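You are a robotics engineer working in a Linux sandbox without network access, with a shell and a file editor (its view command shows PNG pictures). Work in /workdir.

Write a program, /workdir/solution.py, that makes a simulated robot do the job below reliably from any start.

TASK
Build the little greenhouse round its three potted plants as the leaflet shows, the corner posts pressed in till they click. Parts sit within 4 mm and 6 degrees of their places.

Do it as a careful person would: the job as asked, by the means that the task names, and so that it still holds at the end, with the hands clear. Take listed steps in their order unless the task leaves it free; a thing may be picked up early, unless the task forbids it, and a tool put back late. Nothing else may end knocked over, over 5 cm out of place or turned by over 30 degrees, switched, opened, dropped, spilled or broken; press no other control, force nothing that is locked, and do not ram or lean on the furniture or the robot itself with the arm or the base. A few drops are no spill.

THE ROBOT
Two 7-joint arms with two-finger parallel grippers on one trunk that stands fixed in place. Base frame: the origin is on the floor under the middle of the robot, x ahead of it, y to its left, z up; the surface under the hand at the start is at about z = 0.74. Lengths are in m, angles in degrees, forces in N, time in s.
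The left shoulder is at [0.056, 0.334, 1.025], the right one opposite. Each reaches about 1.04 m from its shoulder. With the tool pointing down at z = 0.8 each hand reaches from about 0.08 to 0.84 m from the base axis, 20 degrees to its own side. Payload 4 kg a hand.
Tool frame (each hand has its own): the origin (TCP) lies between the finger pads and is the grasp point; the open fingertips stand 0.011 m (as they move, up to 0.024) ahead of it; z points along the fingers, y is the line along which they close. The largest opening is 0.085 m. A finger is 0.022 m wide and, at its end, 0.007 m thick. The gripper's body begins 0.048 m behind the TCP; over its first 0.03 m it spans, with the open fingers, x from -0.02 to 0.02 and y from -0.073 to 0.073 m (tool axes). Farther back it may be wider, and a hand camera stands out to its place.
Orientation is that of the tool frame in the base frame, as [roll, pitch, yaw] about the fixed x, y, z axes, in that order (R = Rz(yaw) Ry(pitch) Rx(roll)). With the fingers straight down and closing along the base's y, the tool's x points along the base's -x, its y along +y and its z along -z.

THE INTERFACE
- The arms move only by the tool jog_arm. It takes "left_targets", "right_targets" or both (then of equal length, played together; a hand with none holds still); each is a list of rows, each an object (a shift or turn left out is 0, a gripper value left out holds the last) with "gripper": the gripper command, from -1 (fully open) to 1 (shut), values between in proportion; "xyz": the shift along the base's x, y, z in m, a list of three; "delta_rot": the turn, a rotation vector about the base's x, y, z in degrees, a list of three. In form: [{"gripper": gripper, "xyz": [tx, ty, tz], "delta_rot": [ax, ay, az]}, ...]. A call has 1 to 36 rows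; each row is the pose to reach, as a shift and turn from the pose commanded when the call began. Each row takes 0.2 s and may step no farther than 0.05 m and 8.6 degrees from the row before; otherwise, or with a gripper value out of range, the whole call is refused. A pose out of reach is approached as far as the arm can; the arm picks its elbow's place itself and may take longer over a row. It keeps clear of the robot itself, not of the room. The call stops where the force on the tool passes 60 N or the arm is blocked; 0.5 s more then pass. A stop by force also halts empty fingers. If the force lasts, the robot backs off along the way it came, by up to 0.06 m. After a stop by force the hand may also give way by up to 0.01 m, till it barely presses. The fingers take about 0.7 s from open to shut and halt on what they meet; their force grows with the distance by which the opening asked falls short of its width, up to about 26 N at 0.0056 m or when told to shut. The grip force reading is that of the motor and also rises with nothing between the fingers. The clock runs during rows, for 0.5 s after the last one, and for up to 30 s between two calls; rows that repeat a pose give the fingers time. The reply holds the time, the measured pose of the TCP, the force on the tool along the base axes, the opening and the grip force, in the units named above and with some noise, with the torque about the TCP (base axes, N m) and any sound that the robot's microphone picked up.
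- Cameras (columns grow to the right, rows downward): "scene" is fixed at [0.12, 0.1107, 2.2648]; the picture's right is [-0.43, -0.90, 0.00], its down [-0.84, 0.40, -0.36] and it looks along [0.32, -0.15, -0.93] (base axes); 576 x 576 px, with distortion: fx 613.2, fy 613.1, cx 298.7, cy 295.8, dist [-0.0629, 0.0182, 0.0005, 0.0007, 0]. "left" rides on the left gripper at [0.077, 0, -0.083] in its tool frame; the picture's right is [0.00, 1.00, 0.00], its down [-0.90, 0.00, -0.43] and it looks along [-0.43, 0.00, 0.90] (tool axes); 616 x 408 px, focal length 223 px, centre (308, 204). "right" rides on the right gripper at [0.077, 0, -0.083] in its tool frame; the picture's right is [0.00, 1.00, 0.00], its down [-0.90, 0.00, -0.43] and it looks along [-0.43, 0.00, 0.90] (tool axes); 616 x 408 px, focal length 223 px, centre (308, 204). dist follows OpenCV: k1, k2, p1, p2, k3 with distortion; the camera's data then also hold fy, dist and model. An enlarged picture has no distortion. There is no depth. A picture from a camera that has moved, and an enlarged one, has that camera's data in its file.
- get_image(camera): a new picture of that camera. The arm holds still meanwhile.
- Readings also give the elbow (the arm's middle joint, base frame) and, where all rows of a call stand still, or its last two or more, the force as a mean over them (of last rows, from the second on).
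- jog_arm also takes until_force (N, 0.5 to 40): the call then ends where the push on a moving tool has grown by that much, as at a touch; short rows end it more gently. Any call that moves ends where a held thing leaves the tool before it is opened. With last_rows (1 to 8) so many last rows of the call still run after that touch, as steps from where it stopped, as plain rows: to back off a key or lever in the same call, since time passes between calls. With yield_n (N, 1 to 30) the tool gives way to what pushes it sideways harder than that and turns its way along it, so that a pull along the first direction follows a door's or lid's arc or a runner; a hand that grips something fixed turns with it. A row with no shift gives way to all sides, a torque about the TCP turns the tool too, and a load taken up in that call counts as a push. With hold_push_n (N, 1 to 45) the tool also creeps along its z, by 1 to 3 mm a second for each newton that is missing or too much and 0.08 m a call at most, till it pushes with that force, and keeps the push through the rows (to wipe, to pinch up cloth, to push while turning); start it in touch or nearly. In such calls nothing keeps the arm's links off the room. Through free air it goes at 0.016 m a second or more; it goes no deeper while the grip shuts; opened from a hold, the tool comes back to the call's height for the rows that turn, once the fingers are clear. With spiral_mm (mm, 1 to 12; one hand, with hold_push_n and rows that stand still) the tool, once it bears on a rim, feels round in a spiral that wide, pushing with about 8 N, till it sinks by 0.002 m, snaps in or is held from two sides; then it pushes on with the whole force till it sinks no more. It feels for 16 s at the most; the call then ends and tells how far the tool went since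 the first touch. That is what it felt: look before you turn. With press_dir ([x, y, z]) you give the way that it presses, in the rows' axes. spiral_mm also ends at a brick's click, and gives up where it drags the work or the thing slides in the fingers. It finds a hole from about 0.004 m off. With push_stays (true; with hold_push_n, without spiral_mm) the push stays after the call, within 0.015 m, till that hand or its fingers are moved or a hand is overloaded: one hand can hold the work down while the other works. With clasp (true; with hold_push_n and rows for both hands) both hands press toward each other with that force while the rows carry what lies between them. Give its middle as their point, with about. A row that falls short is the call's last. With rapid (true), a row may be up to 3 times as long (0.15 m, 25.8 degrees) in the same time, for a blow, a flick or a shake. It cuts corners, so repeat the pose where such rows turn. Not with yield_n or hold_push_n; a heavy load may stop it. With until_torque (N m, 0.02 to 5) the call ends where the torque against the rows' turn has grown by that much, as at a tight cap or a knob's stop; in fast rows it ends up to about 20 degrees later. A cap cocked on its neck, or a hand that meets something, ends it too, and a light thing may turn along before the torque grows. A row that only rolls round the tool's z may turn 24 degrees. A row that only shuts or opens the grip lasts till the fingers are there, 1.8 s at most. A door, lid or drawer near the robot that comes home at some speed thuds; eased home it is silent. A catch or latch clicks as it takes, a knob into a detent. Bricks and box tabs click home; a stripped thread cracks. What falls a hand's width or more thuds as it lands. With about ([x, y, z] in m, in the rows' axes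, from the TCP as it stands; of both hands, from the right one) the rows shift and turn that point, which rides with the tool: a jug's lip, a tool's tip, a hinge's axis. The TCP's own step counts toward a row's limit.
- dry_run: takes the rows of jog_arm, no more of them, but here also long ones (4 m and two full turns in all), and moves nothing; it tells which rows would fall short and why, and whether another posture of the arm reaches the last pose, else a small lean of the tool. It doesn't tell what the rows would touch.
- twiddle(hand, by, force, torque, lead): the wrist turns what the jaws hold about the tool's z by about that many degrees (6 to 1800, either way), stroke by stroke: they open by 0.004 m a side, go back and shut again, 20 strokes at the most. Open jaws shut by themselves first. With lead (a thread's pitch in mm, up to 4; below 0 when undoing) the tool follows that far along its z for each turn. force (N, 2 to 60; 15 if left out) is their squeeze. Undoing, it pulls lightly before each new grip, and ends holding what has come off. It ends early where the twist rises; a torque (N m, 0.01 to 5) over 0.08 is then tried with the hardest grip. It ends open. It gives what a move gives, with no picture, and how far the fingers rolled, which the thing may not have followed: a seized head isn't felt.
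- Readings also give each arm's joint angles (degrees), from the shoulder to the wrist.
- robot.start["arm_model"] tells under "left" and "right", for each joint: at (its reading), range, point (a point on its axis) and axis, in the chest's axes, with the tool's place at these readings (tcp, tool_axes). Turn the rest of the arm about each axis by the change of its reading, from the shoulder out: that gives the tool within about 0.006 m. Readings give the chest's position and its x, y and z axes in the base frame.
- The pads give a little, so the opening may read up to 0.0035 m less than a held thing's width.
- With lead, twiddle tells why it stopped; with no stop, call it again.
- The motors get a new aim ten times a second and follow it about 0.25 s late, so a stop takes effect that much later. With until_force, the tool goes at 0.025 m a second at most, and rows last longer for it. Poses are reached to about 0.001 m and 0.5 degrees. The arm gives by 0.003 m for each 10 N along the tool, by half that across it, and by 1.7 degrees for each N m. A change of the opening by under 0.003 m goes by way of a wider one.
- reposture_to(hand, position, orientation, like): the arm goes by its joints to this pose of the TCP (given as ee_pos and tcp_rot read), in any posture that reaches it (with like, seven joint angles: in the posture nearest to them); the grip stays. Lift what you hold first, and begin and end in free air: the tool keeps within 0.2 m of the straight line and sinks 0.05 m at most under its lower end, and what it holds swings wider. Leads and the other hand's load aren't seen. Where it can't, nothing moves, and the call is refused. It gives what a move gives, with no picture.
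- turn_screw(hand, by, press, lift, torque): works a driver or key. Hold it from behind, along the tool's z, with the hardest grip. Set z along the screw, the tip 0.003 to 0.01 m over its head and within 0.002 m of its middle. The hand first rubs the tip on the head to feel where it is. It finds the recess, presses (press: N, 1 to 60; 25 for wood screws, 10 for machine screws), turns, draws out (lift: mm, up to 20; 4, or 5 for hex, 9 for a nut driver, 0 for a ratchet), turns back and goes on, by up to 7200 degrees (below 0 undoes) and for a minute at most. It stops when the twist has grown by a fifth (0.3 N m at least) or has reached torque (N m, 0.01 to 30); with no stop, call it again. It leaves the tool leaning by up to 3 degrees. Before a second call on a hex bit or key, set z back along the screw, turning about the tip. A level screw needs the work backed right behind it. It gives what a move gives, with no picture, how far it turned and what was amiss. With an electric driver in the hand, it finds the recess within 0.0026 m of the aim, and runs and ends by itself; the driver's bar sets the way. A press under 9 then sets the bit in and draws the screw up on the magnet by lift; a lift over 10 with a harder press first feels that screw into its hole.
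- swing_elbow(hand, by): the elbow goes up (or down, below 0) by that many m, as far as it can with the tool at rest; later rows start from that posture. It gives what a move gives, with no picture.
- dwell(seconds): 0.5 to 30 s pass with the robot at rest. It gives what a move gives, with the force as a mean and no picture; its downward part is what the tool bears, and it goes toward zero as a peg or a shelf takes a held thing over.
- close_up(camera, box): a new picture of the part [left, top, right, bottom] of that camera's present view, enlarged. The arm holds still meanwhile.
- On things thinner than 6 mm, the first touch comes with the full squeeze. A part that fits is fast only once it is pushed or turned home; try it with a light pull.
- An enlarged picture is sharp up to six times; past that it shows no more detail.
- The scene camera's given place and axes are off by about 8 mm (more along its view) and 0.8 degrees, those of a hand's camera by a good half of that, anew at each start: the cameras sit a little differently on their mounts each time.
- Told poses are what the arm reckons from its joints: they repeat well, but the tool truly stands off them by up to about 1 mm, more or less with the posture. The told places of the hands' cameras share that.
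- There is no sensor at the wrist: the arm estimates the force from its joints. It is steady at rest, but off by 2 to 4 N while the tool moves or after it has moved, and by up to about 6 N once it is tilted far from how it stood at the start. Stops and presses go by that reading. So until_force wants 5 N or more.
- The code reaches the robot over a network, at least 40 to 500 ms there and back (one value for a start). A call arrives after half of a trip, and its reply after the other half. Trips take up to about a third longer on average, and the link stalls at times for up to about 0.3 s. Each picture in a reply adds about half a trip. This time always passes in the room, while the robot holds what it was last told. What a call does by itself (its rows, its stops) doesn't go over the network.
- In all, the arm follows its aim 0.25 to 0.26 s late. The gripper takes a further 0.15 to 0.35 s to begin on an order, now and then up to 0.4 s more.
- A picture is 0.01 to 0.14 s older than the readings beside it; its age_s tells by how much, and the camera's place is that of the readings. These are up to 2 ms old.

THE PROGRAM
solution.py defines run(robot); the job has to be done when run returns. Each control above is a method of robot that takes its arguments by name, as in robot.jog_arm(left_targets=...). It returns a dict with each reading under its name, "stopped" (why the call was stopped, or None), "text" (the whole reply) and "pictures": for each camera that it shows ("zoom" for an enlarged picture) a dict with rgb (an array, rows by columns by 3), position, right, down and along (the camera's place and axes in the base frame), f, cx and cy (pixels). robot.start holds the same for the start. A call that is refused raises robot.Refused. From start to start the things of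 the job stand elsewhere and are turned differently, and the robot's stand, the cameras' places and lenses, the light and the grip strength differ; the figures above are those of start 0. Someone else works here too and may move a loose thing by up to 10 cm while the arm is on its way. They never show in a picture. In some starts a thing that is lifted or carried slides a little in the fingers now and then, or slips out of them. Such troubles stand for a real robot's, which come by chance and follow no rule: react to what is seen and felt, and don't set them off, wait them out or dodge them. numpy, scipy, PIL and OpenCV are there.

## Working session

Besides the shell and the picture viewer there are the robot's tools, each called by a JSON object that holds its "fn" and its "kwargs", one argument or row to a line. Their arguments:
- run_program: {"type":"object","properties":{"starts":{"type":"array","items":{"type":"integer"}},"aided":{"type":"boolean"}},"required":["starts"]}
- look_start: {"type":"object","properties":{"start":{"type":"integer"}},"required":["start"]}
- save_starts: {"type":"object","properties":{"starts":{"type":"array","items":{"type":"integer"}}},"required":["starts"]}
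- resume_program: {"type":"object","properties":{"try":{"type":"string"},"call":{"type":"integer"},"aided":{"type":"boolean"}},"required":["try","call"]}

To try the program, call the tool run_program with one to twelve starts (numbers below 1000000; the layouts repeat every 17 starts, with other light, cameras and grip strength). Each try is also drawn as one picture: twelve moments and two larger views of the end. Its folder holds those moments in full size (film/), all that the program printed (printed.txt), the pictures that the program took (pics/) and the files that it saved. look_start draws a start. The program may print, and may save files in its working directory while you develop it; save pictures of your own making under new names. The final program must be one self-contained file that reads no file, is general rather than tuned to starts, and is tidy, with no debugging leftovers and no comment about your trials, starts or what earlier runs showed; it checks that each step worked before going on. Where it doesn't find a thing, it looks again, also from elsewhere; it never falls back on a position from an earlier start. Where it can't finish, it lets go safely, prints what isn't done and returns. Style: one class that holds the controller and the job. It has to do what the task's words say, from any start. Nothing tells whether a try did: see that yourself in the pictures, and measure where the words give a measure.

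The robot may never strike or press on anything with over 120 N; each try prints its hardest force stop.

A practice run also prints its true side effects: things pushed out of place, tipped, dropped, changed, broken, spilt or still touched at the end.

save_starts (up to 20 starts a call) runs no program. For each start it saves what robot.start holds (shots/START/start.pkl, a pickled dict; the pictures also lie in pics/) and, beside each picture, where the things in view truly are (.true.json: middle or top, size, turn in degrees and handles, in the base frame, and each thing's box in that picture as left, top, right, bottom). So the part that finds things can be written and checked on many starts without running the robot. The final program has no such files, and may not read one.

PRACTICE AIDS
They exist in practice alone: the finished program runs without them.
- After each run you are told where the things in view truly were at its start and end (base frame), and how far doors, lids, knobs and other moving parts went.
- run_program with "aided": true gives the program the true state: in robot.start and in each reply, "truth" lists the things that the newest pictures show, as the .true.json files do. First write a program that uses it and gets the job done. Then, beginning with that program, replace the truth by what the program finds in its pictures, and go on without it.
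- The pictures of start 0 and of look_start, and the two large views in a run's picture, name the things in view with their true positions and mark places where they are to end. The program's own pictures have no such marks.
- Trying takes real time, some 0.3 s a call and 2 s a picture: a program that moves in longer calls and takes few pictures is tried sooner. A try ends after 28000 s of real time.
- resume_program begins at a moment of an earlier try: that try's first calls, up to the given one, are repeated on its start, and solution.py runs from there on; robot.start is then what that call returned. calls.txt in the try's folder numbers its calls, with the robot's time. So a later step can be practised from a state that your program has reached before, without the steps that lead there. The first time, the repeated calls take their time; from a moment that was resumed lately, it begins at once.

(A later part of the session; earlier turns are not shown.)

```bash
cd /workdir; cat src/e_job.py
```

```text
# ---------------------------------------------------------------- the job

OTHER = {"left": "right", "right": "left"}
SIDE = {"left": 1, "right": -1}
NEAREST_WALL = -0.48               # the y of the wall on the right is taken to be this till it is seen
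STATIONS = [("left", 0.44, 0.15, 28), ("left", 0.44, 0.44, 28), ("left", 0.62, 0.32, 15),    # the camera's x and y, the lean
            ("right", 0.62, -0.42, 15), ("right", 0.62, -0.06, 15), ("right", 0.47, -0.28, 20)]
DETOURS = [(0, 0), (0.04, 0.07), (0.02, -0.05)]    # shifts of the stations, to look from elsewhere
WOOD, SLATE = np.array([135.0, 116.0, 83.0]), np.array([121.0, 124.0, 129.0])
HOVER = shift(z=-0.1)              # from a grip to where the hand begins its approach
ASIDE = 0.03                       # how far beside that it first looks at the part
SLIDE = 0.02                       # how far a part may slide down in the fingers unnoticed
HOPELESS = 40                      # the cost from which a way of doing something is not tried
DETOUR_COST = 12                   # the cost of laying a part down on its way
PATIENCE = 6                       # how many setbacks one seat may have


class Setback(Exception):
    """A step did not work out; the message says how."""


class Greenhouse:
    def __init__(self, robot):
        self.robot = robot
        self.reading = robot.start
        self.shapes = make_shapes()
        self.table = 0.74
        self.seats = leaflet()
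        self.parts = []
        self.base = None
        self.surveys = 0
        self.sounds = ""
        self.attempts = []
        self.fall = None
        self.hands = {}
        for name in ("left", "right"):
            picture, tool = robot.start["pictures"][name], self.tool(name)
            axes = Rotation.from_matrix(np.c_[picture["right"], picture["down"], picture["along"]]).as_matrix()
            height, width = picture["rgb"].shape[:2]
            self.hands[name] = Record(arm=make_arm(robot.start, name), goal=tool, gap=0.085, load=None, watching=False,
                                      mount=inverse(tool) @ pose(picture["position"], axes), gain=np.ones(3),
                                      focal=picture["f"], centre=np.array([picture["cx"], picture["cy"]]),
                                      size=np.array([width, height]))
        self.set_wall(NEAREST_WALL)

    def set_wall(self, wall):
        """Tells the arms where the wall is, where they park, and where the other one then is."""
        self.wall = wall
        for hand, spot in (("left", (0.33, 0.6, 1.08)), ("right", (0.42, wall + 0.2, 1.08))):
            state = self.hands[hand]
            state.arm.wall, state.parked = wall, upright_tool(spot)
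            self.hands[OTHER[hand]].arm.other = links(*elbow_up(state.arm, state.parked)[1:], state.parked)

    # ------------------------------------------------------------ moving

    def tool(self, hand):
        angles = self.reading[hand + "_tcp_rot"]
        return pose(self.reading[hand + "_ee_pos"], Rotation.from_euler("xyz", angles, degrees=True).as_matrix())

    def joints(self, hand):
        return np.radians(self.reading[hand + "_joint angles"])

    def gap(self, hand):
        return self.reading[hand + "_finger_gap"]

    def jog(self, hand, rows, gap=None, **options):
        """Plays poses as rows, with the fingers going to the gap. Says whether the call was stopped."""
        state = self.hands[hand]
        state.gap = state.gap if gap is None else gap
        while rows:
            far = [np.linalg.norm(offset(state.goal, row)[3:]) > 160 * DEG for row in rows[:36]]
            count = far.index(True) if True in far else len(far)
            targets = [{"xyz": (row - state.goal)[:3, 3].tolist(), "gripper": float(1 - 2 * state.gap / 0.085),
                        "delta_rot": (rotvec(row[:3, :3] @ state.goal[:3, :3].T) / DEG).tolist()} for row in rows[:count]]
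            self.reading = self.robot.jog_arm(**{hand + "_targets": targets}, **options)
            self.sounds += "".join(line for line in self.reading["text"].splitlines() if line.startswith("heard"))
            state.goal, rows = rows[count - 1], rows[count:]
            if self.reading["stopped"] or "out of reach" in self.reading["text"]:
                state.goal = self.tool(hand)
                return True
        return False

    def move(self, hand, *targets, gap=None, stride=0.045, **options):
        """Goes through poses in straight lines, pausing at each corner."""
        rows, start = [], self.hands[hand].goal
        for target in targets:
            rows += rows[-1:] + path(start, target, stride)
            start = target
        return self.jog(hand, rows, gap, **options)

    def feel(self, hand, target, stride):
        """Goes toward a pose till the tool meets something, and says whether it did.

        The force is only an estimate, so a stop counts when it comes again at the same place.
        """
        for _ in range(4):
            before = self.tool(hand)
            if not self.move(hand, target, stride=stride, until_force=8):
                return False
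            if close(before, self.tool(hand), 2.5 * MM, 2):
                break
        return True

    def hand_points(self, hand):
        """Points on the gripper and its load, in the tool frame."""
        state = self.hands[hand]
        points = gripper_model(round(max(self.gap(hand), state.gap), 3)).skin
        if state.load:
            points = np.vstack([points, carry(state.hold, self.shapes[state.load.kind].corners)])
        return points

    def skyline(self, start, end, without=None):
        """The height of the tallest thing near the way between two places."""
        way = np.linspace(start[:2, 3], end[:2, 3], 12)
        tops = [self.table + (0.08 if len(self.parts) > len(self.seats) else 0.14)]
        for part in self.parts:
            corners = carry(part.pose, self.shapes[part.kind].corners)
            if part is not without and np.linalg.norm(corners[:, None, :2] - way, axis=2).min() < 0.14:
                tops.append(corners[:, 2].max())
        return max(tops)

    def rehearse(self, hand, rows):
        """How the arm would follow these rows.

        Tells whether its elbow stays up and off the wall, whether it also ends at ease, and how near
        it comes to the other arm.
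        """
        other = OTHER[hand]
        tool, points, _ = forward(self.hands[other].arm, self.joints(other))
        there, joints, safe, room = links(points[3], points[5], tool), self.joints(hand), True, np.inf
        for row in rows:
            joints, points, miss = follow(self.hands[hand].arm, joints, row)
            safe &= miss < 2 * MM and points[3, 1] > self.wall + 0.1 and points[3, 2] > 1.08 and abs(joints).max() < 170 * DEG
            room = min(room, apart(links(points[3], points[5], row), there))
        shoulder, *_, bend, roll = joints / DEG
        easy = safe and swivel(points) < 40 and abs(shoulder) < 105 and 12 < bend < 112 and abs(roll) < 160
        return Record(safe=safe, easy=easy, room=room)

    def make_room(self, hand, rows):
        """Parks the other arm if these rows would come near it."""
        other = self.hands[OTHER[hand]]
        if self.rehearse(hand, rows).room < (0.18 if other.watching else 0.25) and not other.load:
            if not close(other.goal, other.parked, 0.01, 5):
                self.travel(OTHER[hand], other.parked)

    def travel(self, hand, target, gap=None, then=None):
        """Goes to a pose through free air, over everything on the way, with the other arm well clear.

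        The arm arrives in a posture from which it can go on to the pose then.
        """
        state = self.hands[hand]
        start, points, state.watching = state.goal, self.hand_points(hand), False
        roll = state.arm.way * self.joints(hand)[6] / DEG
        hang = max(-(points @ row[2, :3]).min() for row in [start] + path(start, target, 1.0, roll))
        hang += SLIDE if state.load else 0
        height = self.skyline(start, target, state.load) + 0.02 + hang
        up, over = (shift(z=max(0, height - place[2, 3])) @ place for place in (start, target))
        rising = path(start, up, 0.04) if up[2, 3] > start[2, 3] + MM else []
        sinking = [over] + path(over, target, 0.04) if over[2, 3] > target[2, 3] + MM else []
        rows = rising + rising[-1:] + path(up, over, 0.048, roll) + sinking
        later = [] if then is None else path(target, then, 0.04)
        if not self.rehearse(hand, rows + later).easy:
            sideways = SIDE[hand] * np.clip(SIDE[hand] * (start + target)[1, 3] / 2, 0.12, 0.33)
            between = upright_tool((0.5, max(sideways, self.wall + 0.22), 0), swing_and_yaw(target)[1], 5)
            between[2, 3] = max(self.skyline(between, target, state.load) + 0.02 + hang, height) + 0.07
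            there = rising + rising[-1:] + path(up, between, 0.048, roll)
            onward = path(between, over, 0.048) + sinking
            rows = there + onward
            if not self.rehearse(hand, rows + later).easy:
                self.go(hand, there if self.rehearse(hand, there).safe else rising, target)
                self.reposture(hand, between)
                rows = onward
                if not self.rehearse(hand, rows + later).safe:
                    self.make_room(hand, rows)
                    self.reposture(hand, shift(z=0.06) @ over)
                    rows = path(state.goal, target, 0.04)
        self.go(hand, rows, target, gap, later)

    def go(self, hand, rows, target, gap=None, later=()):
        if target is not self.hands[hand].parked and rows:
            self.make_room(hand, [*rows, *later])
        if self.jog(hand, rows, gap):
            raise Setback("it slipped out of the fingers" if self.hands[hand].load and not self.holding(hand)
                          else f"the {hand} arm was stopped on its way")

    def reposture(self, hand, target):
        """Goes to a pose by the joints, so that the elbow comes straight up."""
        state = self.hands[hand]
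        with suppress(self.robot.Refused):
            self.reading = self.robot.reposture_to(
                hand=hand, position=target[:3, 3].tolist(), like=elbow_up(state.arm, target)[0].tolist(),
                orientation=Rotation.from_matrix(target[:3, :3]).as_euler("xyz", degrees=True).tolist())
        state.goal = self.tool(hand)
        if not close(state.goal, target, 0.005, 2):
            raise Setback(f"the {hand} arm could not change its posture")

    # ------------------------------------------------------------ looking

    def look(self, hand, points, margin=0.015, lenience=0.45):
        """An enlarged picture from a hand's camera that shows these points.

        lenience is how much an edge counts in it that has not the part's colour, as in shade or glare.
        """
        state = self.hands[hand]
        self.jog(hand, [state.goal])    # lets the arm settle
        tool = state.goal = self.tool(hand)
        view = Record(hand=hand, tool=tool, camera=tool @ state.mount, focal=state.focal, centre=state.centre, lenience=lenience,
                      gap=self.gap(hand), gripper=(bulk(gripper_solids(self.gap(hand))[:7]), tool))
        rim = np.concatenate([points + margin * way for way in np.vstack([np.eye(3), -np.eye(3)])])
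        pixels = np.clip(project(view, rim), 0, state.size)
        low, high = pixels.min(axis=0), pixels.max(axis=0)
        half = state.size / 2 * np.clip(((high - low) / state.size).max(), 1 / 6, 1)
        middle = np.clip((low + high) / 2, half, state.size - half)
        box = np.rint(np.r_[middle - half, middle + half]).astype(int).tolist()
        picture = self.robot.close_up(camera=hand, box=box)["pictures"]["zoom"]
        view.focal, view.centre, view.rgb = picture["f"], np.array([picture["cx"], picture["cy"]]), picture["rgb"]
        return self.develop(view)

    def develop(self, view):
        """Brings a picture up to date with its camera's calibration and white balance."""
        state = self.hands[view.hand]
        view.camera = view.tool @ state.mount
        view.image = cv2.GaussianBlur((view.rgb * state.gain).astype(np.float32), (0, 0), 0.7)
        view.clear = np.ones(view.rgb.shape[:2], np.uint8)
        for corners in gripper_solids(view.gap)[:7]:
            outline = project(view, carry(view.tool, np.array(corners) * MM))
            cv2.fillConvexPoly(view.clear, cv2.convexHull(outline.astype(np.int32)), 0)
        return view

    def look_at(self, hand, part, margin=0.015):
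        return self.look(hand, carry(part.pose, self.shapes[part.kind].corners), margin)

    def view_from(self, hand, point, yaw, lean, away):
        """Brings the camera to face a point, with the hand turned about so, as far as the arm allows."""
        options = []
        for turned, leaned in product(range(-120, 121, 15), range(0, 51, 5)):
            tool = upright_tool((0, 0, 0), turned, leaned)
            tool = pose(point - carry(tool @ self.hands[hand].mount, (0, 0, away))) @ tool
            options.append((3 * strain(self.hands[hand].arm, tool) + ((turned - yaw) / 20) ** 2
                            + ((leaned - lean) / 8) ** 2, tool))
        self.travel(hand, min(options, key=lambda option: option[0])[1], gap=0.085)

    def look_round(self, spot, points, margin, away, lenience):
        """Pictures of these points from three sides of a spot."""
        hand, views = "left" if spot[1] > self.base.pose[1, 3] - 0.1 else "right", []
        for yaw, lean in ((0, 50), (-70, 50), (-70, 0)):
            self.view_from(hand, spot, yaw * SIDE[hand], lean, away)
            views.append(self.look(hand, points, margin, lenience))
        return views

    def watch(self, hand):
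        """Brings a free hand to where its camera sees the greenhouse from the side."""
        if not self.hands[hand].watching:
            spot = (0.42, self.base.pose[1, 3] + 0.31 * SIDE[hand], self.table + 0.29)
            self.travel(hand, upright_tool(spot, 110 * SIDE[hand], -35), gap=0.085)
            self.hands[hand].watching = True

    def find_wall(self):
        """Finds where the wooden table ends at the wall."""
        self.travel("right", upright_tool((0.55, NEAREST_WALL + 0.22, self.table + 0.32), 0, 25), gap=0.085)
        ys = np.arange(-0.72, -0.38, 0.005)
        points = np.array(block(np.linspace(0.6, 0.85, 20), ys, [self.table]))
        view = self.look("right", points)
        colours = sample(view.image, project(view, points).reshape(-1, len(ys), 2))
        warmth = np.percentile((colours[..., 0] - colours[..., 2]) / (colours.sum(axis=-1) + 12), 75, axis=0)
        self.set_wall(ys[np.argmax(warmth > (warmth.min() + warmth.max()) / 2)])

    def overviews(self):
        """Pictures of the whole table, each time from other places than the last."""
        dx, dy = DETOURS[self.surveys % len(DETOURS)]
        self.surveys += 1
        views = []
        for hand, x, y, lean in STATIONS:
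< truncated lines 274-445 >
...OWN), swing_and_yaw(tool)[1]
            options.append((cost + (lean / 45) ** 2 + (lean / 55) ** 6 + (yaw / 150) ** 2, twin))
        for cost, twin in sorted(options, key=lambda option: option[0]):
            if cost < best[0]:
                cost += self.crowding(place @ twin @ grasp, gap * MM, part, place @ twin)
                best = min(best, (cost, twin), key=lambda option: option[0])
        return best

    def transfer(self, part, start, end, limit):
        """The easiest way, under a limit of cost, to bring a part from one pose to another; else None."""
        best, (take_gap, leave_gap) = None, KINDS[part.kind].grip[2:]
        for (cost, grasp), hand in product(sorted(grasps(part.kind), key=lambda option: option[0]), self.hands):
            failures = sum(tried.hand == hand and close(tried.grasp, grasp, 0.05, 10) for tried in self.attempts)
            cost += 5 * max(0, failures - 1)
            take, from_twin = self.easiest(hand, grasp, take_gap, part, start, limit - cost)
            if from_twin is not None:
                leave, twin = self.easiest(hand, grasp, leave_gap, part, end, limit - cost - take)
                if twin is not None:
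                    limit = cost + take + leave
                    best = Record(cost=limit, part=part, hand=hand, grasp=grasp, start=start @ from_twin, end=end @ twin)
        return best

    def stages(self, part):
        """Poses on the free table before the base in which a part can be laid down as it lies now."""
        shape = self.shapes[part.kind]
        for side, yaw in product((0, 0.05, -0.05, 0.1, -0.1), range(0, 360, 45)):
            turned = turn("z", yaw) @ pose(rotation=part.pose[:3, :3])
            corners = carry(turned, shape.corners)
            middle = (corners.min(axis=0) + corners.max(axis=0)) / 2
            place = self.base.pose[:3, 3] + (-0.15, side, 0) - middle
            place[2] = self.table - corners[:, 2].min()
            points = carry(pose(place) @ turned, np.vstack([shape.points, shape.corners]))
            inside = (np.abs(carry(inverse(self.base.pose), points)[:, :2] - (0, -0.15)) < (0.155, 0.07)).all()
            if inside and all(distance(body, carry(inverse(there), points)).min() > 0.015 for body, there in self.bodies(part)):
                yield pose(place) @ turned

    def loose(self, seat):
        return [part for part in self.parts if part.kind == seat.kind and part.plant == seat.plant and not part.placed]

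    def plan(self, seat):
        """The next transfer toward filling a seat: straight there, or first to where the part is handier."""
        loose = self.loose(seat)
        if not loose:
            raise Setback("it was not found")
        best, limit, site = None, HOPELESS, self.seat_pose(seat)
        for part in loose:
            direct = self.transfer(part, part.pose, site, limit)
            if direct:
                best, limit, direct.final = direct, direct.cost, True
        for part in [] if seat.kind in WALL_PANES else loose:    # these don't stand by themselves
            for stage in self.stages(part) if limit > DETOUR_COST else []:
                second = self.transfer(part, stage, site, min(limit - DETOUR_COST, DETOUR_COST - 1))
                first = second and self.transfer(part, part.pose, stage, limit - DETOUR_COST - second.cost)
                if first:
                    best, limit, first.final = first, DETOUR_COST + first.cost + second.cost, False
        if not best:
            raise Setback("no hand can take it to its place")
        return best

    # ------------------------------------------------------------ taking and placing

    def measure(self, part, views, sigma, yaws=(0,)):
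        """Brings a part's pose up to date from close pictures."""
        fits = [self.fit(part, part.pose @ turn("z", yaw), views, sigma) for yaw in yaws]
        fit = max(fits, key=lambda fit: fit.quality)
        if fit.quality < 0.35:
            raise Setback("it is not where it was expected")
        part.pose = fit.pose

    def examine(self, part):
        """Settles from close by which way round a part lies."""
        corners = self.shapes[part.kind].corners
        middle = pose((corners.min(axis=0) + corners.max(axis=0)) / 2)
        spot = pose((part.pose @ middle)[:3, 3])
        away = 0.12 + 1.3 * (self.skyline(spot, spot) - self.table)
        views = self.look_round(spot[:3, 3], carry(part.pose, corners), 0.03, away, 0.45)
        guesses = [part.pose @ middle @ turn(*other) @ inverse(middle) for other in [("x", 0), *KINDS[part.kind].alike]]
        sigma = spread(4, 4, 4, 3, 3, 15 if part.kind == "post" else 3)
        fit = max((self.fit(part, guess, views, sigma) for guess in guesses), key=lambda fit: fit.agreement)
        if fit.quality < 0.5:
            raise Setback("it is not where it was expected")
        part.pose = fit.pose

    def beside(self, hand, tool):
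        """A pose a little to one side of this one, the easier for the arm."""
        return min((tool @ shift(y=way * ASIDE) for way in (1, -1)), key=lambda side: strain(self.hands[hand].arm, side))

    def take(self, hand, part, grasp):
        """Finds a loose part from close by, grips it and lifts it."""
        state, (_, width, gap, _) = self.hands[hand], KINDS[part.kind].grip
        self.travel(hand, self.beside(hand, part.pose @ grasp @ HOVER), gap * MM, then=part.pose @ grasp)
        first = self.look_at(hand, part, 0.025)
        self.measure(part, [first], own_axes(part.pose, spread(4, 4, 3, 1.5, 1.5, 8 if part.kind == "post" else 3)),
                     (0, -30, 30) if part.kind == "post" else (0,))
        self.move(hand, part.pose @ grasp @ HOVER, part.pose @ grasp @ shift(z=-0.065))
        if self.feel(hand, part.pose @ grasp, 0.005):
            if not close(state.goal, part.pose @ grasp, 4 * MM, 3):
                raise Setback("the fingers met something on their way to it")
            grasp = inverse(part.pose) @ shift(z=MM) @ state.goal
        second, sigma = self.look_at(hand, part), spread(1.5, 1.5, 1.5, 1, 1, 2)
        seen_first = part.pose
        self.measure(part, [second], sigma)
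        if close(seen_first, part.pose, 2.5 * MM, 5):
            with suppress(Setback):
                self.measure(part, [first, second], sigma)
        self.move(hand, part.pose @ grasp, stride=0.005)
        self.jog(hand, [state.goal], gap=0)
        state.load, state.origin = part, part.pose
        state.hold = centred(inverse(self.tool(hand)) @ part.pose, part.kind)
        if not (self.holding(hand) and -4.5 < self.gap(hand) / MM - width < 2.5):
            raise Setback("the fingers did not close on it")
        if self.move(hand, shift(z=0.03) @ state.goal, stride=0.006):
            raise Setback("it could not be lifted")

    def measure_hold(self, views):
        """Finds how the part lies in the fingers, in which it may have slid or turned."""
        state, part = self.hands[views[0].hand], self.hands[views[0].hand].load
        if not self.holding(views[0].hand):
            raise Setback("it slipped out of the fingers")
        pivot = shift(z=KINDS[part.kind].grip[0] * MM)
        shape, guess = merge([(self.shapes[part.kind], inverse(pivot))]), part.pose @ pivot
        play, swing = KINDS[part.kind].play
        sigma = np.hypot(own_axes(state.hold, spread(play, 0.4, play, 0.4, swing, 0.4)),
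                         own_axes(guess, spread(0, 0, 2.5, *((1.5, 1.5, 3) if part.kind == "roof pane" else (0, 0, 0)))))
        fits = [fit_pose(shape, shift(z=-slide * MM) @ guess, views, sigma, [views[0].gripper, *self.bodies(part)])
                for slide in (0, 5, 10, 15, 20, 25, -6)]
        fit = max(fits, key=lambda fit: fit.agreement * (1.2 if fit is fits[0] else 1))
        if fit.quality < 0.35:
            raise Setback("it has shifted in the fingers")
        part.pose = fit.pose @ inverse(pivot)
        state.hold = inverse(views[0].tool) @ part.pose

    def aim(self, hand, seat, place):
        """Looks at the part in the hand and at its seat. Gives the tool's pose that brings them together."""
        state, part = self.hands[hand], self.hands[hand].load
        support, corners = next(other for other in self.parts if other.kind == seat.on), self.shapes[part.kind].corners
        both = np.vstack([carry(state.goal @ state.hold, corners), carry(place, corners)])
        views = [self.look(name, both, 0.03) for name in (hand, OTHER[hand])[:1 + (part.kind in EDGE_ON)]]
        part.pose = views[0].tool @ state.hold
        fixed = [support] + [other for other in self.parts if other.placed and other.kind == "post" and seat.on == "base"]
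        site = merge([(self.shapes[other.kind], inverse(support.pose) @ other.pose) for other in fixed])
        seen = []
        for view, sigma in zip(views, (spread(1, 1, 0.7, 0.15, 0.15, 0.3), spread(2, 2, 2, 0.15, 0.15, 0.3))):
            fit = fit_pose(site, support.pose, [view], sigma, [views[0].gripper, *self.bodies(*fixed)])
            seen.append(fit.pose if fit.quality > 0.3 else support.pose)
            view.camera = seen[0] @ inverse(seen[-1]) @ view.camera    # so that both cameras agree on the seat
        self.measure_hold(views)
        return seen[0] @ inverse(support.pose) @ place @ inverse(state.hold)

    def press(self, hand, home, kind):
        """Lowers the part in the hand into its seat. Says whether it went home."""
        self.sounds, entry = "", KINDS[kind].entry
        for force in (8, 16, 26) if kind == "post" else (8, 13):
            self.move(hand, shift(z=-(force + 4) * MM) @ home, stride=0.0025, until_force=force)
            short = (self.tool(hand) - home)[2, 3] / MM
            done = "snap" in self.sounds if kind == "post" else short < 3.5
            if done or (force > 8 and short > 0.65 * entry):
                break
        return done

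    def relieve(self, hand):
        """Takes the downward push off the tool."""
        goal = self.hands[hand].goal
        if (self.tool(hand) - goal)[2, 3] > 0.5 * MM:
            self.move(hand, shift(z=(self.tool(hand) - goal)[2, 3]) @ goal)

    def put(self, hand, seat, place):
        """Carries the part in the hand to its seat and sets it in."""
        state, above = self.hands[hand], shift(z=(KINDS[seat.kind].entry + 8) * MM)
        home = place @ inverse(state.hold)
        self.travel(hand, shift(z=SLIDE) @ above @ home, then=home)
        if seat.kind in EDGE_ON:
            self.watch(OTHER[hand])
        for _ in range(3):
            for _ in range(3):
                home, before = self.aim(hand, seat, place), state.goal
                self.move(hand, above @ home)
                if close(before, state.goal, 1.5 * MM, 1):
                    break
            if self.press(hand, home, seat.kind):
                return self.relieve(hand)
            place = shift(*(self.tool(hand) - home)[:2, 3]) @ place    # a chamfer pushes it toward its seat
            self.move(hand, above @ home, stride=0.01)
        raise Setback("it did not go into its seat")

    def set_down(self, hand, place):
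        """Lowers the part in the hand at a place till it rests, and lets go."""
        part, there = self.hands[hand].load, place @ inverse(self.hands[hand].hold)
        self.travel(hand, shift(z=0.02 + SLIDE) @ there, then=there)
        self.feel(hand, shift(z=-0.015) @ there, 0.0025)
        self.relieve(hand)
        self.release(hand)
        part.pose = place

    def release(self, hand):
        """Opens the fingers and takes them up and away."""
        state, part = self.hands[hand], self.hands[hand].load
        self.jog(hand, [state.goal] * 2, gap=KINDS[part.kind].grip[3] * MM)
        part.pose, state.load = self.tool(hand) @ state.hold, None
        self.move(hand, shift(z=0.06) @ state.goal, stride=0.012)

    def inspect(self, hand, part, place):
        """Checks that a part which has been let go sits in its place."""
        self.move(hand, self.beside(hand, self.hands[hand].goal @ shift(z=-0.03)))
        part.pose = place
        self.measure(part, [self.look_at(hand, part)], spread(2, 2, 2, 2, 2, 2))
        middle = self.shapes[part.kind].corners.mean(axis=0)
        if not close(place @ pose(middle), part.pose @ pose(middle), 4 * MM, 5):
            raise Setback("it does not sit right")

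    # ------------------------------------------------------------ the job

    def advance(self, seat):
        """Makes the next transfer toward filling a seat."""
        for part in self.loose(seat):
            if part.kind == "cap" or (self.fall and tilt(part.pose) > 20):    # from afar their sides look alike
                self.examine(part)
        plan = self.plan(seat)
        self.attempts.append(plan)
        hand, part = plan.hand, plan.part
        part.pose = plan.start
        self.take(hand, part, plan.grasp)
        if not plan.final:
            return self.set_down(hand, plan.end)
        self.put(hand, seat, plan.end)
        self.release(hand)
        if part.kind != "post":    # a post has clicked
            self.inspect(hand, part, plan.end)
        part.pose, part.placed, seat.part, self.attempts = plan.end, True, part, []

    def holding(self, hand):
        part = self.hands[hand].load
        return part is not None and self.gap(hand) > 0.4 * KINDS[part.kind].grip[1] * MM

    def recover(self):
        """After a setback: puts back what a hand still holds and brings both hands up, empty."""
        for hand, state in self.hands.items():
            if self.holding(hand):
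                with suppress(Setback):
                    self.set_down(hand, state.origin)
            if state.load:
                self.fall = Record(kind=state.load.kind, spot=np.r_[state.goal[:2, 3], self.table])
                self.release(hand)
            if state.goal[2, 3] < self.table + 0.2:
                self.move(hand, state.goal @ shift(z=-0.07), stride=0.012)

    def build(self):
        """Fills the seats in the leaflet's order, looking over the table anew after each setback."""
        surveyed = False
        for seat in self.seats:
            setbacks = 0
            while not seat.part and setbacks < PATIENCE:
                try:
                    if not surveyed:
                        self.survey()
                        surveyed = True
                    self.advance(seat)
                except (Setback, self.robot.Refused) as setback:
                    print(f"{seat.name}: {setback}")
                    setbacks, surveyed = setbacks + 1, False
                    self.recover()
            if not seat.part:
                break
        for hand, state in self.hands.items():
            with suppress(Setback):
                self.travel(hand, state.parked)
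        undone = [seat.name for seat in self.seats if not seat.part]
        print("Not done: " + ", ".join(undone) if undone else "The greenhouse is built.")


def run(robot):
    Greenhouse(robot).build()
```

```bash
cd /workdir; sed -n 268,450p src/e_job.py
```

```text
    def overviews(self):
        """Pictures of the whole table, each time from other places than the last."""
        dx, dy = DETOURS[self.surveys % len(DETOURS)]
        self.surveys += 1
        views = []
        for hand, x, y, lean in STATIONS:
            y, tool = max(y + dy, self.wall + 0.19), upright_tool((0, 0, 0), 0, lean)
            self.travel(hand, pose((x + dx, y, self.table + 0.42) - (tool @ self.hands[hand].mount)[:3, 3]) @ tool, gap=0.085)
            for near, far, top in ((0.31, 0.62, 0), (0.57, 0.81, 0.11)):
                views.append(self.look(hand, np.array([(near, y, self.table), (far, y, self.table + top)]), 0, 0))
        return views

    def balance(self, views, points, reference):
        """Sets each camera's white balance so that the median colour at these points becomes the reference."""
        for hand, state in self.hands.items():
            colours = [sample(view.rgb, pixels[None])[0][in_picture(view, pixels)]
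                       for view in views if view.hand == hand for pixels in [project(view, points)]]
            state.gain = reference / np.maximum(np.median(np.vstack(colours), axis=0), 1)
        for view in views:
            self.develop(view)

    def calibrate(self):
        """Solves for both cameras' mounts and the base's pose from pictures of the base."""
        views, names, shape = [], list(self.hands), self.shapes["base"]
        for hand, inward in (("right", 1), ("left", -1)):
            for yaw, lean in ((90 * inward, 45), (45 * inward, 5), (0, 25), (-60 * inward, 30)):
                self.view_from(hand, self.base.pose[:3, 3], yaw, lean, 0.25)
                views.append(self.look_at(hand, self.base, 0.025))
        self.balance(views, carry(self.base.pose, np.array(block(range(-80, 81, 10), (-45, 45), [0])) * MM), SLATE)
        sightings = []
        for view in views:
            fit = fit_pose(shape, self.base.pose, [view], spread(7, 7, 10, 0.6, 0.6, 1.5))
            if fit.quality > 0.5:
                found = fit.matches[0]
                good = (found.weight > 0.1) & (np.abs(found.offset) < 1.2)
                sightings.append((view, found.points[good], project(view, carry(fit.pose, found.points[good]))))
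        if any(sum(view.hand == name for view, _, _ in sightings) < 3 for name in names):
            raise Setback("the cameras could not be calibrated on the base")
        sigma = np.r_[np.tile(spread(8, 8, 12, 1, 1, 1), 2), spread(20, 20, 10, 0.05, 0.05, 5)]

        def misses(steps):
            steps = steps.reshape(3, 6)
            parts = [steps.ravel() / sigma]
            for view, points, pixels in sightings:
                camera = view.tool @ nudge(self.hands[view.hand].mount, steps[names.index(view.hand)])
                trial = Record(camera=camera, focal=view.focal, centre=view.centre)
                parts.append((project(trial, carry(nudge(self.base.pose, steps[2]), points)) - pixels).ravel()
                             * 3 / np.sqrt(len(points)))
            return np.concatenate(parts)
        steps = least_squares(misses, np.zeros(18), x_scale=sigma).x.reshape(3, 6)
        for name, step in zip(names, steps):
            self.hands[name].mount = nudge(self.hands[name].mount, step)
        self.base.pose = nudge(self.base.pose, steps[2])
        self.table = self.base.pose[2, 3] - 0.022

    # ------------------------------------------------------------ finding

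    def bodies(self, *without):
        return [(self.shapes[part.kind].body, part.pose) for part in self.parts
                if not any(part is other for other in without)]

    def fit(self, part, guess, views, sigma):
        """Fits a part's model near a guess; a pot's turn about its own axis cannot be seen and is kept."""
        sigma = sigma * (1, 1, 1, 1, 1, 0.01 if part.kind == "pot" else 1)
        shape = self.shapes[part.kind]
        showing = [view for view in views if in_picture(view, project(view, carry(guess, shape.corners))).mean() > 0.2]
        return fit_pose(shape, guess, showing or views, sigma, self.bodies(part))

    def candidates(self, kind, views, count, hints, fallen):
        """Fits of a kind's model wherever its colour suggests one, and at the hints; the best first."""
        shape, fits = self.shapes[kind], []
        maps = colour_maps(views, "bright white" if fallen and shape.colour[0] == "white" else shape.colour[0])
        strays = tumble(shape, maps, self.fall.spot, 6) if fallen else []
        rests = [(shift(z=self.table + height * MM - carry(turned, shape.corners)[:, 2].min()) @ turned, yaws)
                 for turned, height, yaws in KINDS[kind].rests]
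        for guess in [*propose(shape, rests, maps, count + 4), *hints, *strays]:
            sigma = own_axes(guess, spread(4, 4, 4, 2, 2, 10 if kind in ("pot", "post") else 3))
            sigma[0] = max(sigma[0], np.ptp(shape.corners[:, 0]) / 25)
            fit = self.fit(Record(kind=kind), guess, views, sigma)
            inside, outside = (colour_at(maps, carry(fit.pose, points)) for points in probes(shape, guess))
            if self.base and fit.pose[0, 3] > self.base.pose[0, 3] + 0.18:    # likely a drawing on the leaflet
                fit.quality *= 0.5
            if inside - outside > 0.12:
                fits.append((fit.quality ** 3 * (inside - outside), fit))
        return [fit for _, fit in sorted(fits, key=lambda entry: -entry[0])]

    def seek(self, kind, views, count, least, hints=(), fallen=False):
        """Finds up to so many further parts of a kind that fit at least so well."""
        shape = self.shapes[kind]
        for fit in self.candidates(kind, views, count, hints, fallen):
            points = carry(fit.pose, shape.points)
            overlap = any((distance(body, carry(inverse(place), points)) < -0.5 * MM).mean() > 0.05
                          for body, place in self.bodies())
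            twin = any(np.linalg.norm((points - carry(part.pose, shape.points)).mean(axis=0)) < 0.03
                       for part in self.parts if part.kind == kind)
            if count and fit.quality > least and not overlap and not twin:
                self.parts.append(Record(kind=kind, pose=fit.pose, placed=False, plant=None))
                count -= 1

    def find_base(self):
        """Finds the base and calibrates the cameras on it. Gives the pictures of the table."""
        self.parts, self.base = [], None
        self.find_wall()
        views = self.overviews()
        self.balance(views, np.array(block(np.linspace(0.45, 0.8, 20), np.linspace(-0.5, 0.5, 50), [self.table])), WOOD)
        self.seek("base", views, 1, 0.3)
        if not self.parts:
            raise Setback("the base was not found")
        self.base = self.parts[0]
        self.base.pose = pose(self.base.pose[:3, 3]) @ turn("z", heading(self.base.pose) % 180 - 180)
        self.calibrate()
        self.base.placed = True
        return views

    def survey(self):
        """Finds all parts that are still loose."""
        views = self.overviews() if self.base and self.base.placed else self.find_base()
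        fallen = self.fall and any(seat.kind == self.fall.kind and not seat.part for seat in self.seats) and self.fall.kind
        if fallen:
            views += self.look_round(self.fall.spot, self.fall.spot[None], 0.17, 0.38, 0)
        last_seen, self.parts = self.parts, [part for part in self.parts if part.placed]
        for view in views:
            self.develop(view)
        for (rank, least), kind in product(enumerate((0.62, 0.45, 0.3)), KINDS):
            missing = sum(seat.kind == kind for seat in self.seats) - sum(part.kind == kind for part in self.parts)
            hints = [part.pose for part in last_seen if part.kind == kind and not part.placed]
            if missing > 0:
                self.seek(kind, views, missing, least + 0.1 * (kind == fallen), hints, kind == fallen and rank > 0)
            for view, part in product(views, self.parts):
                if part.kind == kind != "base":
                    cover(view, self.shapes[kind], part.pose)
        self.name_plants([self.develop(view) for view in views])

    def name_plants(self, views):
        """Tells the loose pots apart by the colour of their plants."""
        pots = [part for part in self.parts if part.kind == "pot" and not part.placed]
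        names = [seat.plant for seat in self.seats if seat.plant and not seat.part]
        crown = np.array(lathe([(3, 56), (6, 55), (9, 53), (11, 52)], count=12)) * MM
        for pot in pots:
            pixels = [project(view, carry(pot.pose, crown)) for view in views]
            colours = np.vstack([sample(view.image, at[None])[0][in_picture(view, at) & (sample(view.clear, at[None])[0] > 0)]
                                 for view, at in zip(views, pixels)])
            pot.shade = colours.sum(axis=0) / max(colours.sum(), 1)
        order = min(permutations(names, len(pots)),
                    key=lambda order: sum(np.sum((pot.shade - PLANTS[name]) ** 2) for pot, name in zip(pots, order)))
        for pot, name in zip(pots, order):
            pot.plant = name

    # ------------------------------------------------------------ planning

    def seat_pose(self, seat):
        return next(part.pose for part in self.parts if part.kind == seat.on) @ seat.place

    def crowding(self, tool, gap, part, place):
        """How near the open gripper comes to anything with the part at this place: 0 when well clear."""
        model, lacks = gripper_model(gap), []
        points = carry(tool, model.skin)
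        fingers = model.skin[:, 2] > -0.02
        floor = carry(place, self.shapes[part.kind].corners)[:, 2].min()
        lacks += [floor + 2 * MM - points[fingers, 2].min(), self.wall + 0.015 - points[:, 1].min(),
                  0.4 * (self.table + 0.025 - points[~fingers, 2].min()),    # the boards and their pegs
                  0.2 * ((points @ (1, 0, -0.3)).max() + 0.3 * self.table - self.base.pose[0, 3] - 0.17)]    # the leaflet
        for other in self.parts:
            shape, there, margin = self.shapes[other.kind], *((place, 1.5 * MM) if other is part else (other.pose, 6 * MM))
            outline = np.vstack([shape.points, shape.corners])
            for back in (0, 0.04):
                between = inverse(there) @ tool @ shift(z=-back)
                lacks.append(margin - min(clearance(shape.body, shape.corners, carry(between, model.skin)),
                                          clearance(model.body, model.skin, carry(inverse(between), outline))))
        return (max(0, *lacks) / (1.2 * MM)) ** 2

    def easiest(self, hand, grasp, gap, part, place, limit):
        """Of the turns that leave a part the same, the one in which it is handled best there; with its cost."""
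        arm, best, options = self.hands[hand].arm, (limit, None), []
        for twin in twins(part.kind):
            tool = place @ twin @ grasp
            cost = max(strain(arm, there) for there in (tool, tool @ HOVER, shift(z=0.13) @ tool))
            lean, yaw = tilt(tool @ DOWN), swing_and_yaw(tool)[1]
            options.append((cost + (lean / 45) ** 2 + (lean / 55) ** 6 + (yaw / 150) ** 2, twin))
        for cost, twin in sorted(options, key=lambda option: option[0]):
            if cost < best[0]:
                cost += self.crowding(place @ twin @ grasp, gap * MM, part, place @ twin)
                best = min(best, (cost, twin), key=lambda option: option[0])
```

```bash
cd /workdir; cat droptail2.txt; cat devtail.py | head -80; for s in 200 201; do echo == $s; grep -n "DROP\|TILTED\|SETBACK\|RESULT\|FOUND\|examine" runs/016_start$s/dev.txt | cut -c1-220; done
```

```text
class Dropper(Dev):
    """drops parts once on their way, and goes on past seats that fail"""
    def jog(s,hand,rows,gap=None,**o):
        k=getattr(s,'drop',None)
        if k is None or not s.hands[hand].load or len(rows)<6: return super().jog(hand,rows,gap,**o)
        k=max(3,min(33,int(k*len(rows)))); dprint('DROP at row',k,'of',len(rows))
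        s.drop=None; st=s.hands[hand]; rows=(rows+rows[-1:]*3)[:k+3]
        g=1-2*(s.gap(hand)+.008)/.085
        T=[{"xyz":(r-st.goal)[:3,3].tolist(),"gripper":1.0 if i<k-2 else g,"delta_rot":(rotvec(r[:3,:3]@st.goal[:3,:3].T)/DEG).tolist()} for i,r in enumerate(rows)]
        s.reading=s.robot.jog_arm(**{hand+'_targets':T}); st.gap=0
        s.reading=s.robot.jog_arm(**{hand+'_targets':[{"gripper":1.0}]*3}); st.goal=s.tool(hand)
        return True
    def put(s,hand,seat,place):
        if any(seat is x for x in s.todo):
            s.todo=[x for x in s.todo if x is not seat]; s.drop=s.rng.uniform(.25,1)
        super().put(hand,seat,place)
    def survey(s):
        super().survey()
        L=[r.get('truth') or [] for n,k,r in s.robot.log[-30:] if isinstance(r,dict)]
        T={tuple(t['centre']):t for l in L for t in l if t['name'] in _K and t['tilt']>8}
        dprint('TILTED',[(t['name'][:10],t['centre'],t['tilt']) for t in T.values()],'FOUND',[(p.kind,carry(p.pose,s.shapes[p.kind].corners.mean(0)).round(3).tolist(),round(tilt(p.pose))) for p in s.parts if not p.placed and tilt(p.pose)>8])
    def overviews(s):
        s.V=super().overviews(); return s.V
    def look_round(s,spot,points,margin,away,lenience):
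        V=super().look_round(spot,points,margin,away,lenience)
        if not lenience: s.robot.cases.append(dict(who='drop',kind=s.fall.kind,guess=pose(spot),fall=s.fall,calls=[v.call for v in s.V+V],others=[(p.kind,p.pose,p.placed) for p in s.parts],mounts={h:(x.mount,x.gain) for h,x in s.hands.items()}))
        return V
    def build(s):
        s.rng=np.random.default_rng(int(s.robot.start['pictures']['scene']['rgb'].sum()))
        s.todo=[s.seats[i] for i in WHICH(s.rng)]; surveyed=False
        for seat in s.seats:
            setbacks=0
            if not s.todo and not getattr(s,'open',0): break
            s.open=any(seat is x for x in s.todo)
            while not seat.part and setbacks<5:
                try:
                    if not surveyed: s.survey(); surveyed=True
                    s.advance(seat)
                except (Setback,s.robot.Refused) as e:
                    setbacks+=1; surveyed=False; s.recover()
            if s.open or not seat.part: print(seat.name,'ok' if seat.part else 'LOST',setbacks); dprint('RESULT',seat.name,bool(seat.part),setbacks)
            s.open=0
            if not seat.part and seat.kind!='pot': break
import sys
def run(robot):
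    robot=Rec(robot); robot.cases=[]
    try: Dropper(robot).build()
    finally: robot.save(); pickle.dump(robot.cases,open('cases.pkl','wb'))


# ---- dev
import pickle,time,builtins
_out=open('dev.txt','w')
def dprint(*a): builtins.print(*a,file=_out,flush=True)
class Rec:
    def __init__(s,robot): s._r=robot; s.start=robot.start; s.Refused=robot.Refused; s.log=[]; s.t0=time.time()
    def __getattr__(s,name):
        def call(**kw):
            try: r=getattr(s._r,name)(**kw)
            except s.Refused as e: s.log.append((name,kw,str(e))); dprint('  REFUSED',name,e); raise
            s.log.append((name,kw,{**r,'pictures':{k:{a:b for a,b in p.items() if a!='rgb'} for k,p in r['pictures'].items()}}))
            x=[l for l in r['text'].split('\n') if not l.startswith(('left_','right_','chest','time_s')) and 'joints allow' not in l] if name!='close_up' else []
            if x or name not in('jog_arm','close_up'): dprint(f'  #{len(s.log)} t={r.get("time_s")}',name,x)
            return r
        return call
    def save(s): pickle.dump((s.start,s.log),open('log.pkl','wb')); dprint('real time',round(time.time()-s.t0))
_K={'potted ruby houseleek':'pot','potted white ghost plant':'pot','potted golden sedum':'pot','long wall pane':'long pane','short wall pane':'short pane','roof frame':'frame','roof pane':'roof pane','ridge cap':'cap','corner post':'post','slate base':'base'}
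np.set_printoptions(precision=1,suppress=True,linewidth=200)
_S=np.array([1000]*3+[57.3]*3)
_fit_pose=fit_pose
_fits=[]
def fit_pose(shape,guess,views,sigma,blockers=()):
    f=_fit_pose(shape,guess,views,sigma,blockers); f.guess=guess; _fits.append(f); del _fits[:-12]; return f
class Dev(Greenhouse):
    def tag(s): return f'#{len(s.robot.log)} t={s.reading["time_s"]:.0f}'
    def find_wall(s): super().find_wall(); dprint(s.tag(),'survey wall',s.wall)
    def examine(s,part):
        before=part.pose
        try: super().examine(part)
        finally:
            n=len(s.robot.log); V=[i+1 for i in range(n) if s.robot.log[i][0]=='close_up'][-3:]
            s.robot.cases.append(dict(who='examine',kind=part.kind,guess=before,calls=V,others=[(p.kind,p.pose,p.placed) for p in s.parts if p is not part],mounts={h:(x.mount,x.gain) for h,x in s.hands.items()}))
            dprint(s.tag(),'survey examine',part.kind,[(round(tilt(f.pose)),round(f.quality*100),round(f.agreement*100)) for f in _fits[-1-len(KINDS[part.kind].alike):]],s.err(part,Record(truth=[t for i in V for t in s.robot.log[i-1][2].get('truth') or []])))
    def look(s,hand,points,margin=.015,lenience=.45):
        v=super().look(hand,points,margin,lenience); v.call=len(s.robot.log); v.truth=s.robot.log[-1][2].get('truth'); v.track=offset(s.hands[hand].goal,v.tool)*_S; return v
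    def err(s,part,view):
        T=view.truth or []
        if isinstance(T,dict): T=[t for x in T.values() for t in x]
        c=s.shapes[part.kind].corners; m=carry(part.pose,(c.min(0)+c.max(0))/2)
        t=min([t for t in T if _K.get(t['name'])==part.kind],key=lambda t:np.linalg.norm(m-t['centre']),default=None)
        if not t: return ''
        per=360/KINDS[part.kind].turns
        return f"err {(m-t['centre'])*1000} yaw {(heading(part.pose)-t['yaw']+per/2)%per-per/2 if part.kind!='pot' else 0:.1f} tilt {tilt(part.pose):.1f}/{t['tilt']}"
    def measure(s,part,views,sigma,yaws=(0,)):
        before=part.pose; who=sys._getframe(1).f_code.co_name
        s.robot.cases.append(dict(who=who,kind=part.kind,guess=before,sigma=sigma,yaws=yaws,calls=[v.call for v in views],others=[(p.kind,p.pose,p.placed) for p in s.parts if p is not part],mounts={h:(x.mount,x.gain) for h,x in s.hands.items()}))
        try: super().measure(part,views,sigma,yaws)
        finally: dprint(f'  {who} #{views[-1].call} n{len(views)} q {max(f.quality for f in _fits[-len(yaws):]):.2f} step {offset(before,part.pose)*_S} {s.err(part,views[-1])} track {views[-1].track}')
    def measure_hold(s,views):
        view=views[0]; st=s.hands[view.hand]; part=st.load; before=part.pose
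        for f in _fits[-len(views):]: dprint(f'    site q {f.quality:.2f} {offset(f.guess,f.pose)*_S}')
        s.robot.cases.append(dict(who='aim',kind=part.kind,guess=before,sigma=None,yaws=None,calls=[v.call for v in views],cameras=[v.camera for v in views],others=[(p.kind,p.pose,p.placed) for p in s.parts if p is not part],mounts={h:(x.mount,x.gain) for h,x in s.hands.items()}))
        try: super().measure_hold(views)
        finally: dprint(f'  aim #{view.call} n{len(views)} q {max(f.quality for f in _fits[-7:]):.2f} step {offset(before,part.pose)*_S} {s.err(part,view)} track {view.track} qs',[round(f.agreement*100) for f in _fits[-7:]])
    def plan(s,seat):
        p=super().plan(seat); dprint(f'{s.tag()} {seat.name}: {p.hand} cost {p.cost:.1f} lean {tilt(p.grasp@DOWN):.0f} yaw {swing_and_yaw(p.start@p.grasp)[1]:.0f}>{swing_and_yaw(p.end@p.grasp)[1]:.0f} from {p.start[:3,3]*1000} {"" if p.final else "STAGE"}'); return p
    def press(s,hand,home,kind):
        r=super().press(hand,home,kind); dprint(f'    rest {(s.tool(hand)-home)[:3,3]*1000} F {s.reading[hand+"_wrist_force"]} {s.sounds} {"" if r else "FAILED"}'); return r
    def survey(s):
        super().survey(); dprint(s.tag(),'survey',' '.join(f'{p.kind}{(p.pose[:3,3]*1000).round().astype(int)}' for p in s.parts if not p.placed))
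    def recover(s): dprint(s.tag(),'SETBACK',sys.exc_info()[1]); super().recover()
import sys
def run(robot):
    robot=Rec(robot); robot.cases=[]
    try: Dev(robot).build()
    finally: robot.save(); pickle.dump(robot.cases,open('cases.pkl','wb'))
== 200
5:TILTED [] FOUND []
32:DROP at row 18 of 32
33:#126 t=274 SETBACK it slipped out of the fingers
35:TILTED [] FOUND []
47:RESULT potted golden sedum True 1
52:DROP at row 14 of 17
54:#203 t=434 SETBACK it slipped out of the fingers
58:TILTED [] FOUND []
64:#259 t=560 SETBACK the left arm was stopped on its way
99:TILTED [('corner pos', [0.745, 0.239, 0.749], 90)] FOUND [('post', [0.756, 0.22, 0.749], 90)]
110:#320 t=699 survey examine post [(90, 88, 40), (90, 52, 19), (90, 59, 26), (90, 55, 24)] err [0.4 0.1 0.7] yaw 5.3 tilt 90.1/90
127:#333 t=724 SETBACK it has shifted in the fingers
161:TILTED [('corner pos', [0.716, 0.36, 0.767], 113), ('corner pos', [0.745, 0.239, 0.749], 90)] FOUND [('post', [0.756, 0.221, 0.749], 90)]
172:#393 t=866 survey examine post [(90, 88, 40), (90, 53, 18), (90, 60, 27), (90, 53, 24)] err [0.6 0.4 0.4] yaw 12.9 tilt 90.3/90
189:#406 t=891 SETBACK it has shifted in the fingers
222:TILTED [('corner pos', [0.719, 0.427, 0.766], 111), ('corner pos', [0.716, 0.36, 0.767], 113), ('corner pos', [0.745, 0.239, 0.749], 90)] FOUND [('post', [0.756, 0.22, 0.749], 90), ('post', [0.756, -0.055, 0.883], 13
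233:#465 t=1033 survey examine post [(90, 92, 41), (90, 46, 21), (90, 55, 26), (90, 57, 24)] err [0.2 0.3 0.4] yaw 18.8 tilt 90.1/90
240:#474 t=1053 survey examine post [(131, 19, 6), (133, 18, 5), (48, 29, 5), (49, 22, 5)] err [120.3  23.3  90.7] yaw -11.9 tilt 134.2/0
241:#474 t=1053 SETBACK it is not where it was expected
242:RESULT far right post False 5
== 201
5:TILTED [] FOUND []
32:DROP at row 8 of 19
34:#125 t=214 SETBACK it slipped out of the fingers
37:TILTED [('potted gol', [5.767, -13.041, -59.998], 87)] FOUND []
38:#169 t=268 SETBACK it was not found
41:TILTED [('potted gol', [5.767, -13.041, -59.998], 87)] FOUND []
42:#210 t=338 SETBACK it was not found
44:TILTED [('potted gol', [5.767, -13.041, -59.998], 87)] FOUND []
45:#249 t=403 SETBACK it was not found
48:TILTED [('potted gol', [5.767, -13.041, -59.998], 87)] FOUND []
49:#291 t=483 SETBACK it was not found
50:RESULT potted golden sedum False 5
52:TILTED [('potted gol', [5.767, -13.041, -59.998], 87)] FOUND []
57:DROP at row 6 of 21
59:#342 t=592 SETBACK it slipped out of the fingers
61:TILTED [('potted gol', [5.767, -13.041, -59.998], 87)] FOUND []
73:RESULT far right post True 1
78:DROP at row 12 of 15
81:#417 t=721 SETBACK it slipped out of the fingers
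84:TILTED [('potted gol', [5.767, -13.041, -59.998], 87)] FOUND []
104:RESULT far left post True 1
118:DROP at row 4 of 18
121:#496 t=845 SETBACK it slipped out of the fingers
149:TILTED [('potted gol', [5.767, -13.041, -59.998], 87), ('corner pos', [0.743, 0.189, 0.749], 90)] FOUND [('post', [0.747, 0.21, 0.751], 90)]
160:#550 t=932 survey examine post [(90, 88, 38), (90, 51, 20), (90, 47, 23), (90, 48, 23)] err [0.2 0.8 0.7] yaw -35.9 tilt 90.2/90
186:RESULT near right post True 1
197:#583 t=984 survey examine post [(90, 85, 37), (90, 45, 15), (90, 47, 23), (90, 46, 23)] err [0.1 0.5 0.6] yaw -37.6 tilt 90.2/90
210:DROP at row 3 of 6
213:#595 t=1016 SETBACK it slipped out of the fingers
246:TILTED [('potted gol', [5.767, -13.041, -59.998], 87), ('corner pos', [0.711, 0.168, 0.749], 90)] FOUND [('post', [0.713, 0.189, 0.75], 90)]
255:#652 t=1105 survey examine post [(90, 86, 37), (90, 45, 19), (90, 52, 23), (90, 55, 24)] err [0.5 0.8 0.5] yaw -2.2 tilt 90.1/90
256:#652 t=1105 SETBACK no hand can take it to its place
284:TILTED [('potted gol', [5.767, -13.041, -59.998], 87), ('corner pos', [0.711, 0.168, 0.749], 90)] FOUND [('post', [0.713, 0.189, 0.751], 90)]
293:#704 t=1197 survey examine post [(90, 89, 38), (90, 30, 18), (90, 53, 24), (90, 55, 23)] err [0.5 0.8 0.5] yaw -10.3 tilt 90.3/90
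294:#704 t=1197 SETBACK no hand can take it to its place
322:TILTED [('potted gol', [5.767, -13.041, -59.998], 87), ('corner pos', [0.711, 0.168, 0.749], 90)] FOUND [('post', [0.714, 0.189, 0.75], 90)]
331:#756 t=1287 survey examine post [(90, 87, 38), (90, 53, 24), (90, 56, 24), (90, 53, 22)] err [0.6 0.8 0.4] yaw -6.2 tilt 90.2/90
332:#756 t=1287 SETBACK no hand can take it to its place
362:TILTED [('potted gol', [5.767, -13.041, -59.998], 87), ('corner pos', [0.711, 0.168, 0.749], 90)] FOUND [('post', [0.713, 0.189, 0.751], 90)]
371:#810 t=1383 survey examine post [(90, 91, 38), (90, 50, 22), (90, 51, 22), (90, 51, 22)] err [0.6 0.8 0.5] yaw -4.3 tilt 90.1/90
372:#810 t=1383 SETBACK no hand can take it to its place
373:RESULT near left post False 5
```

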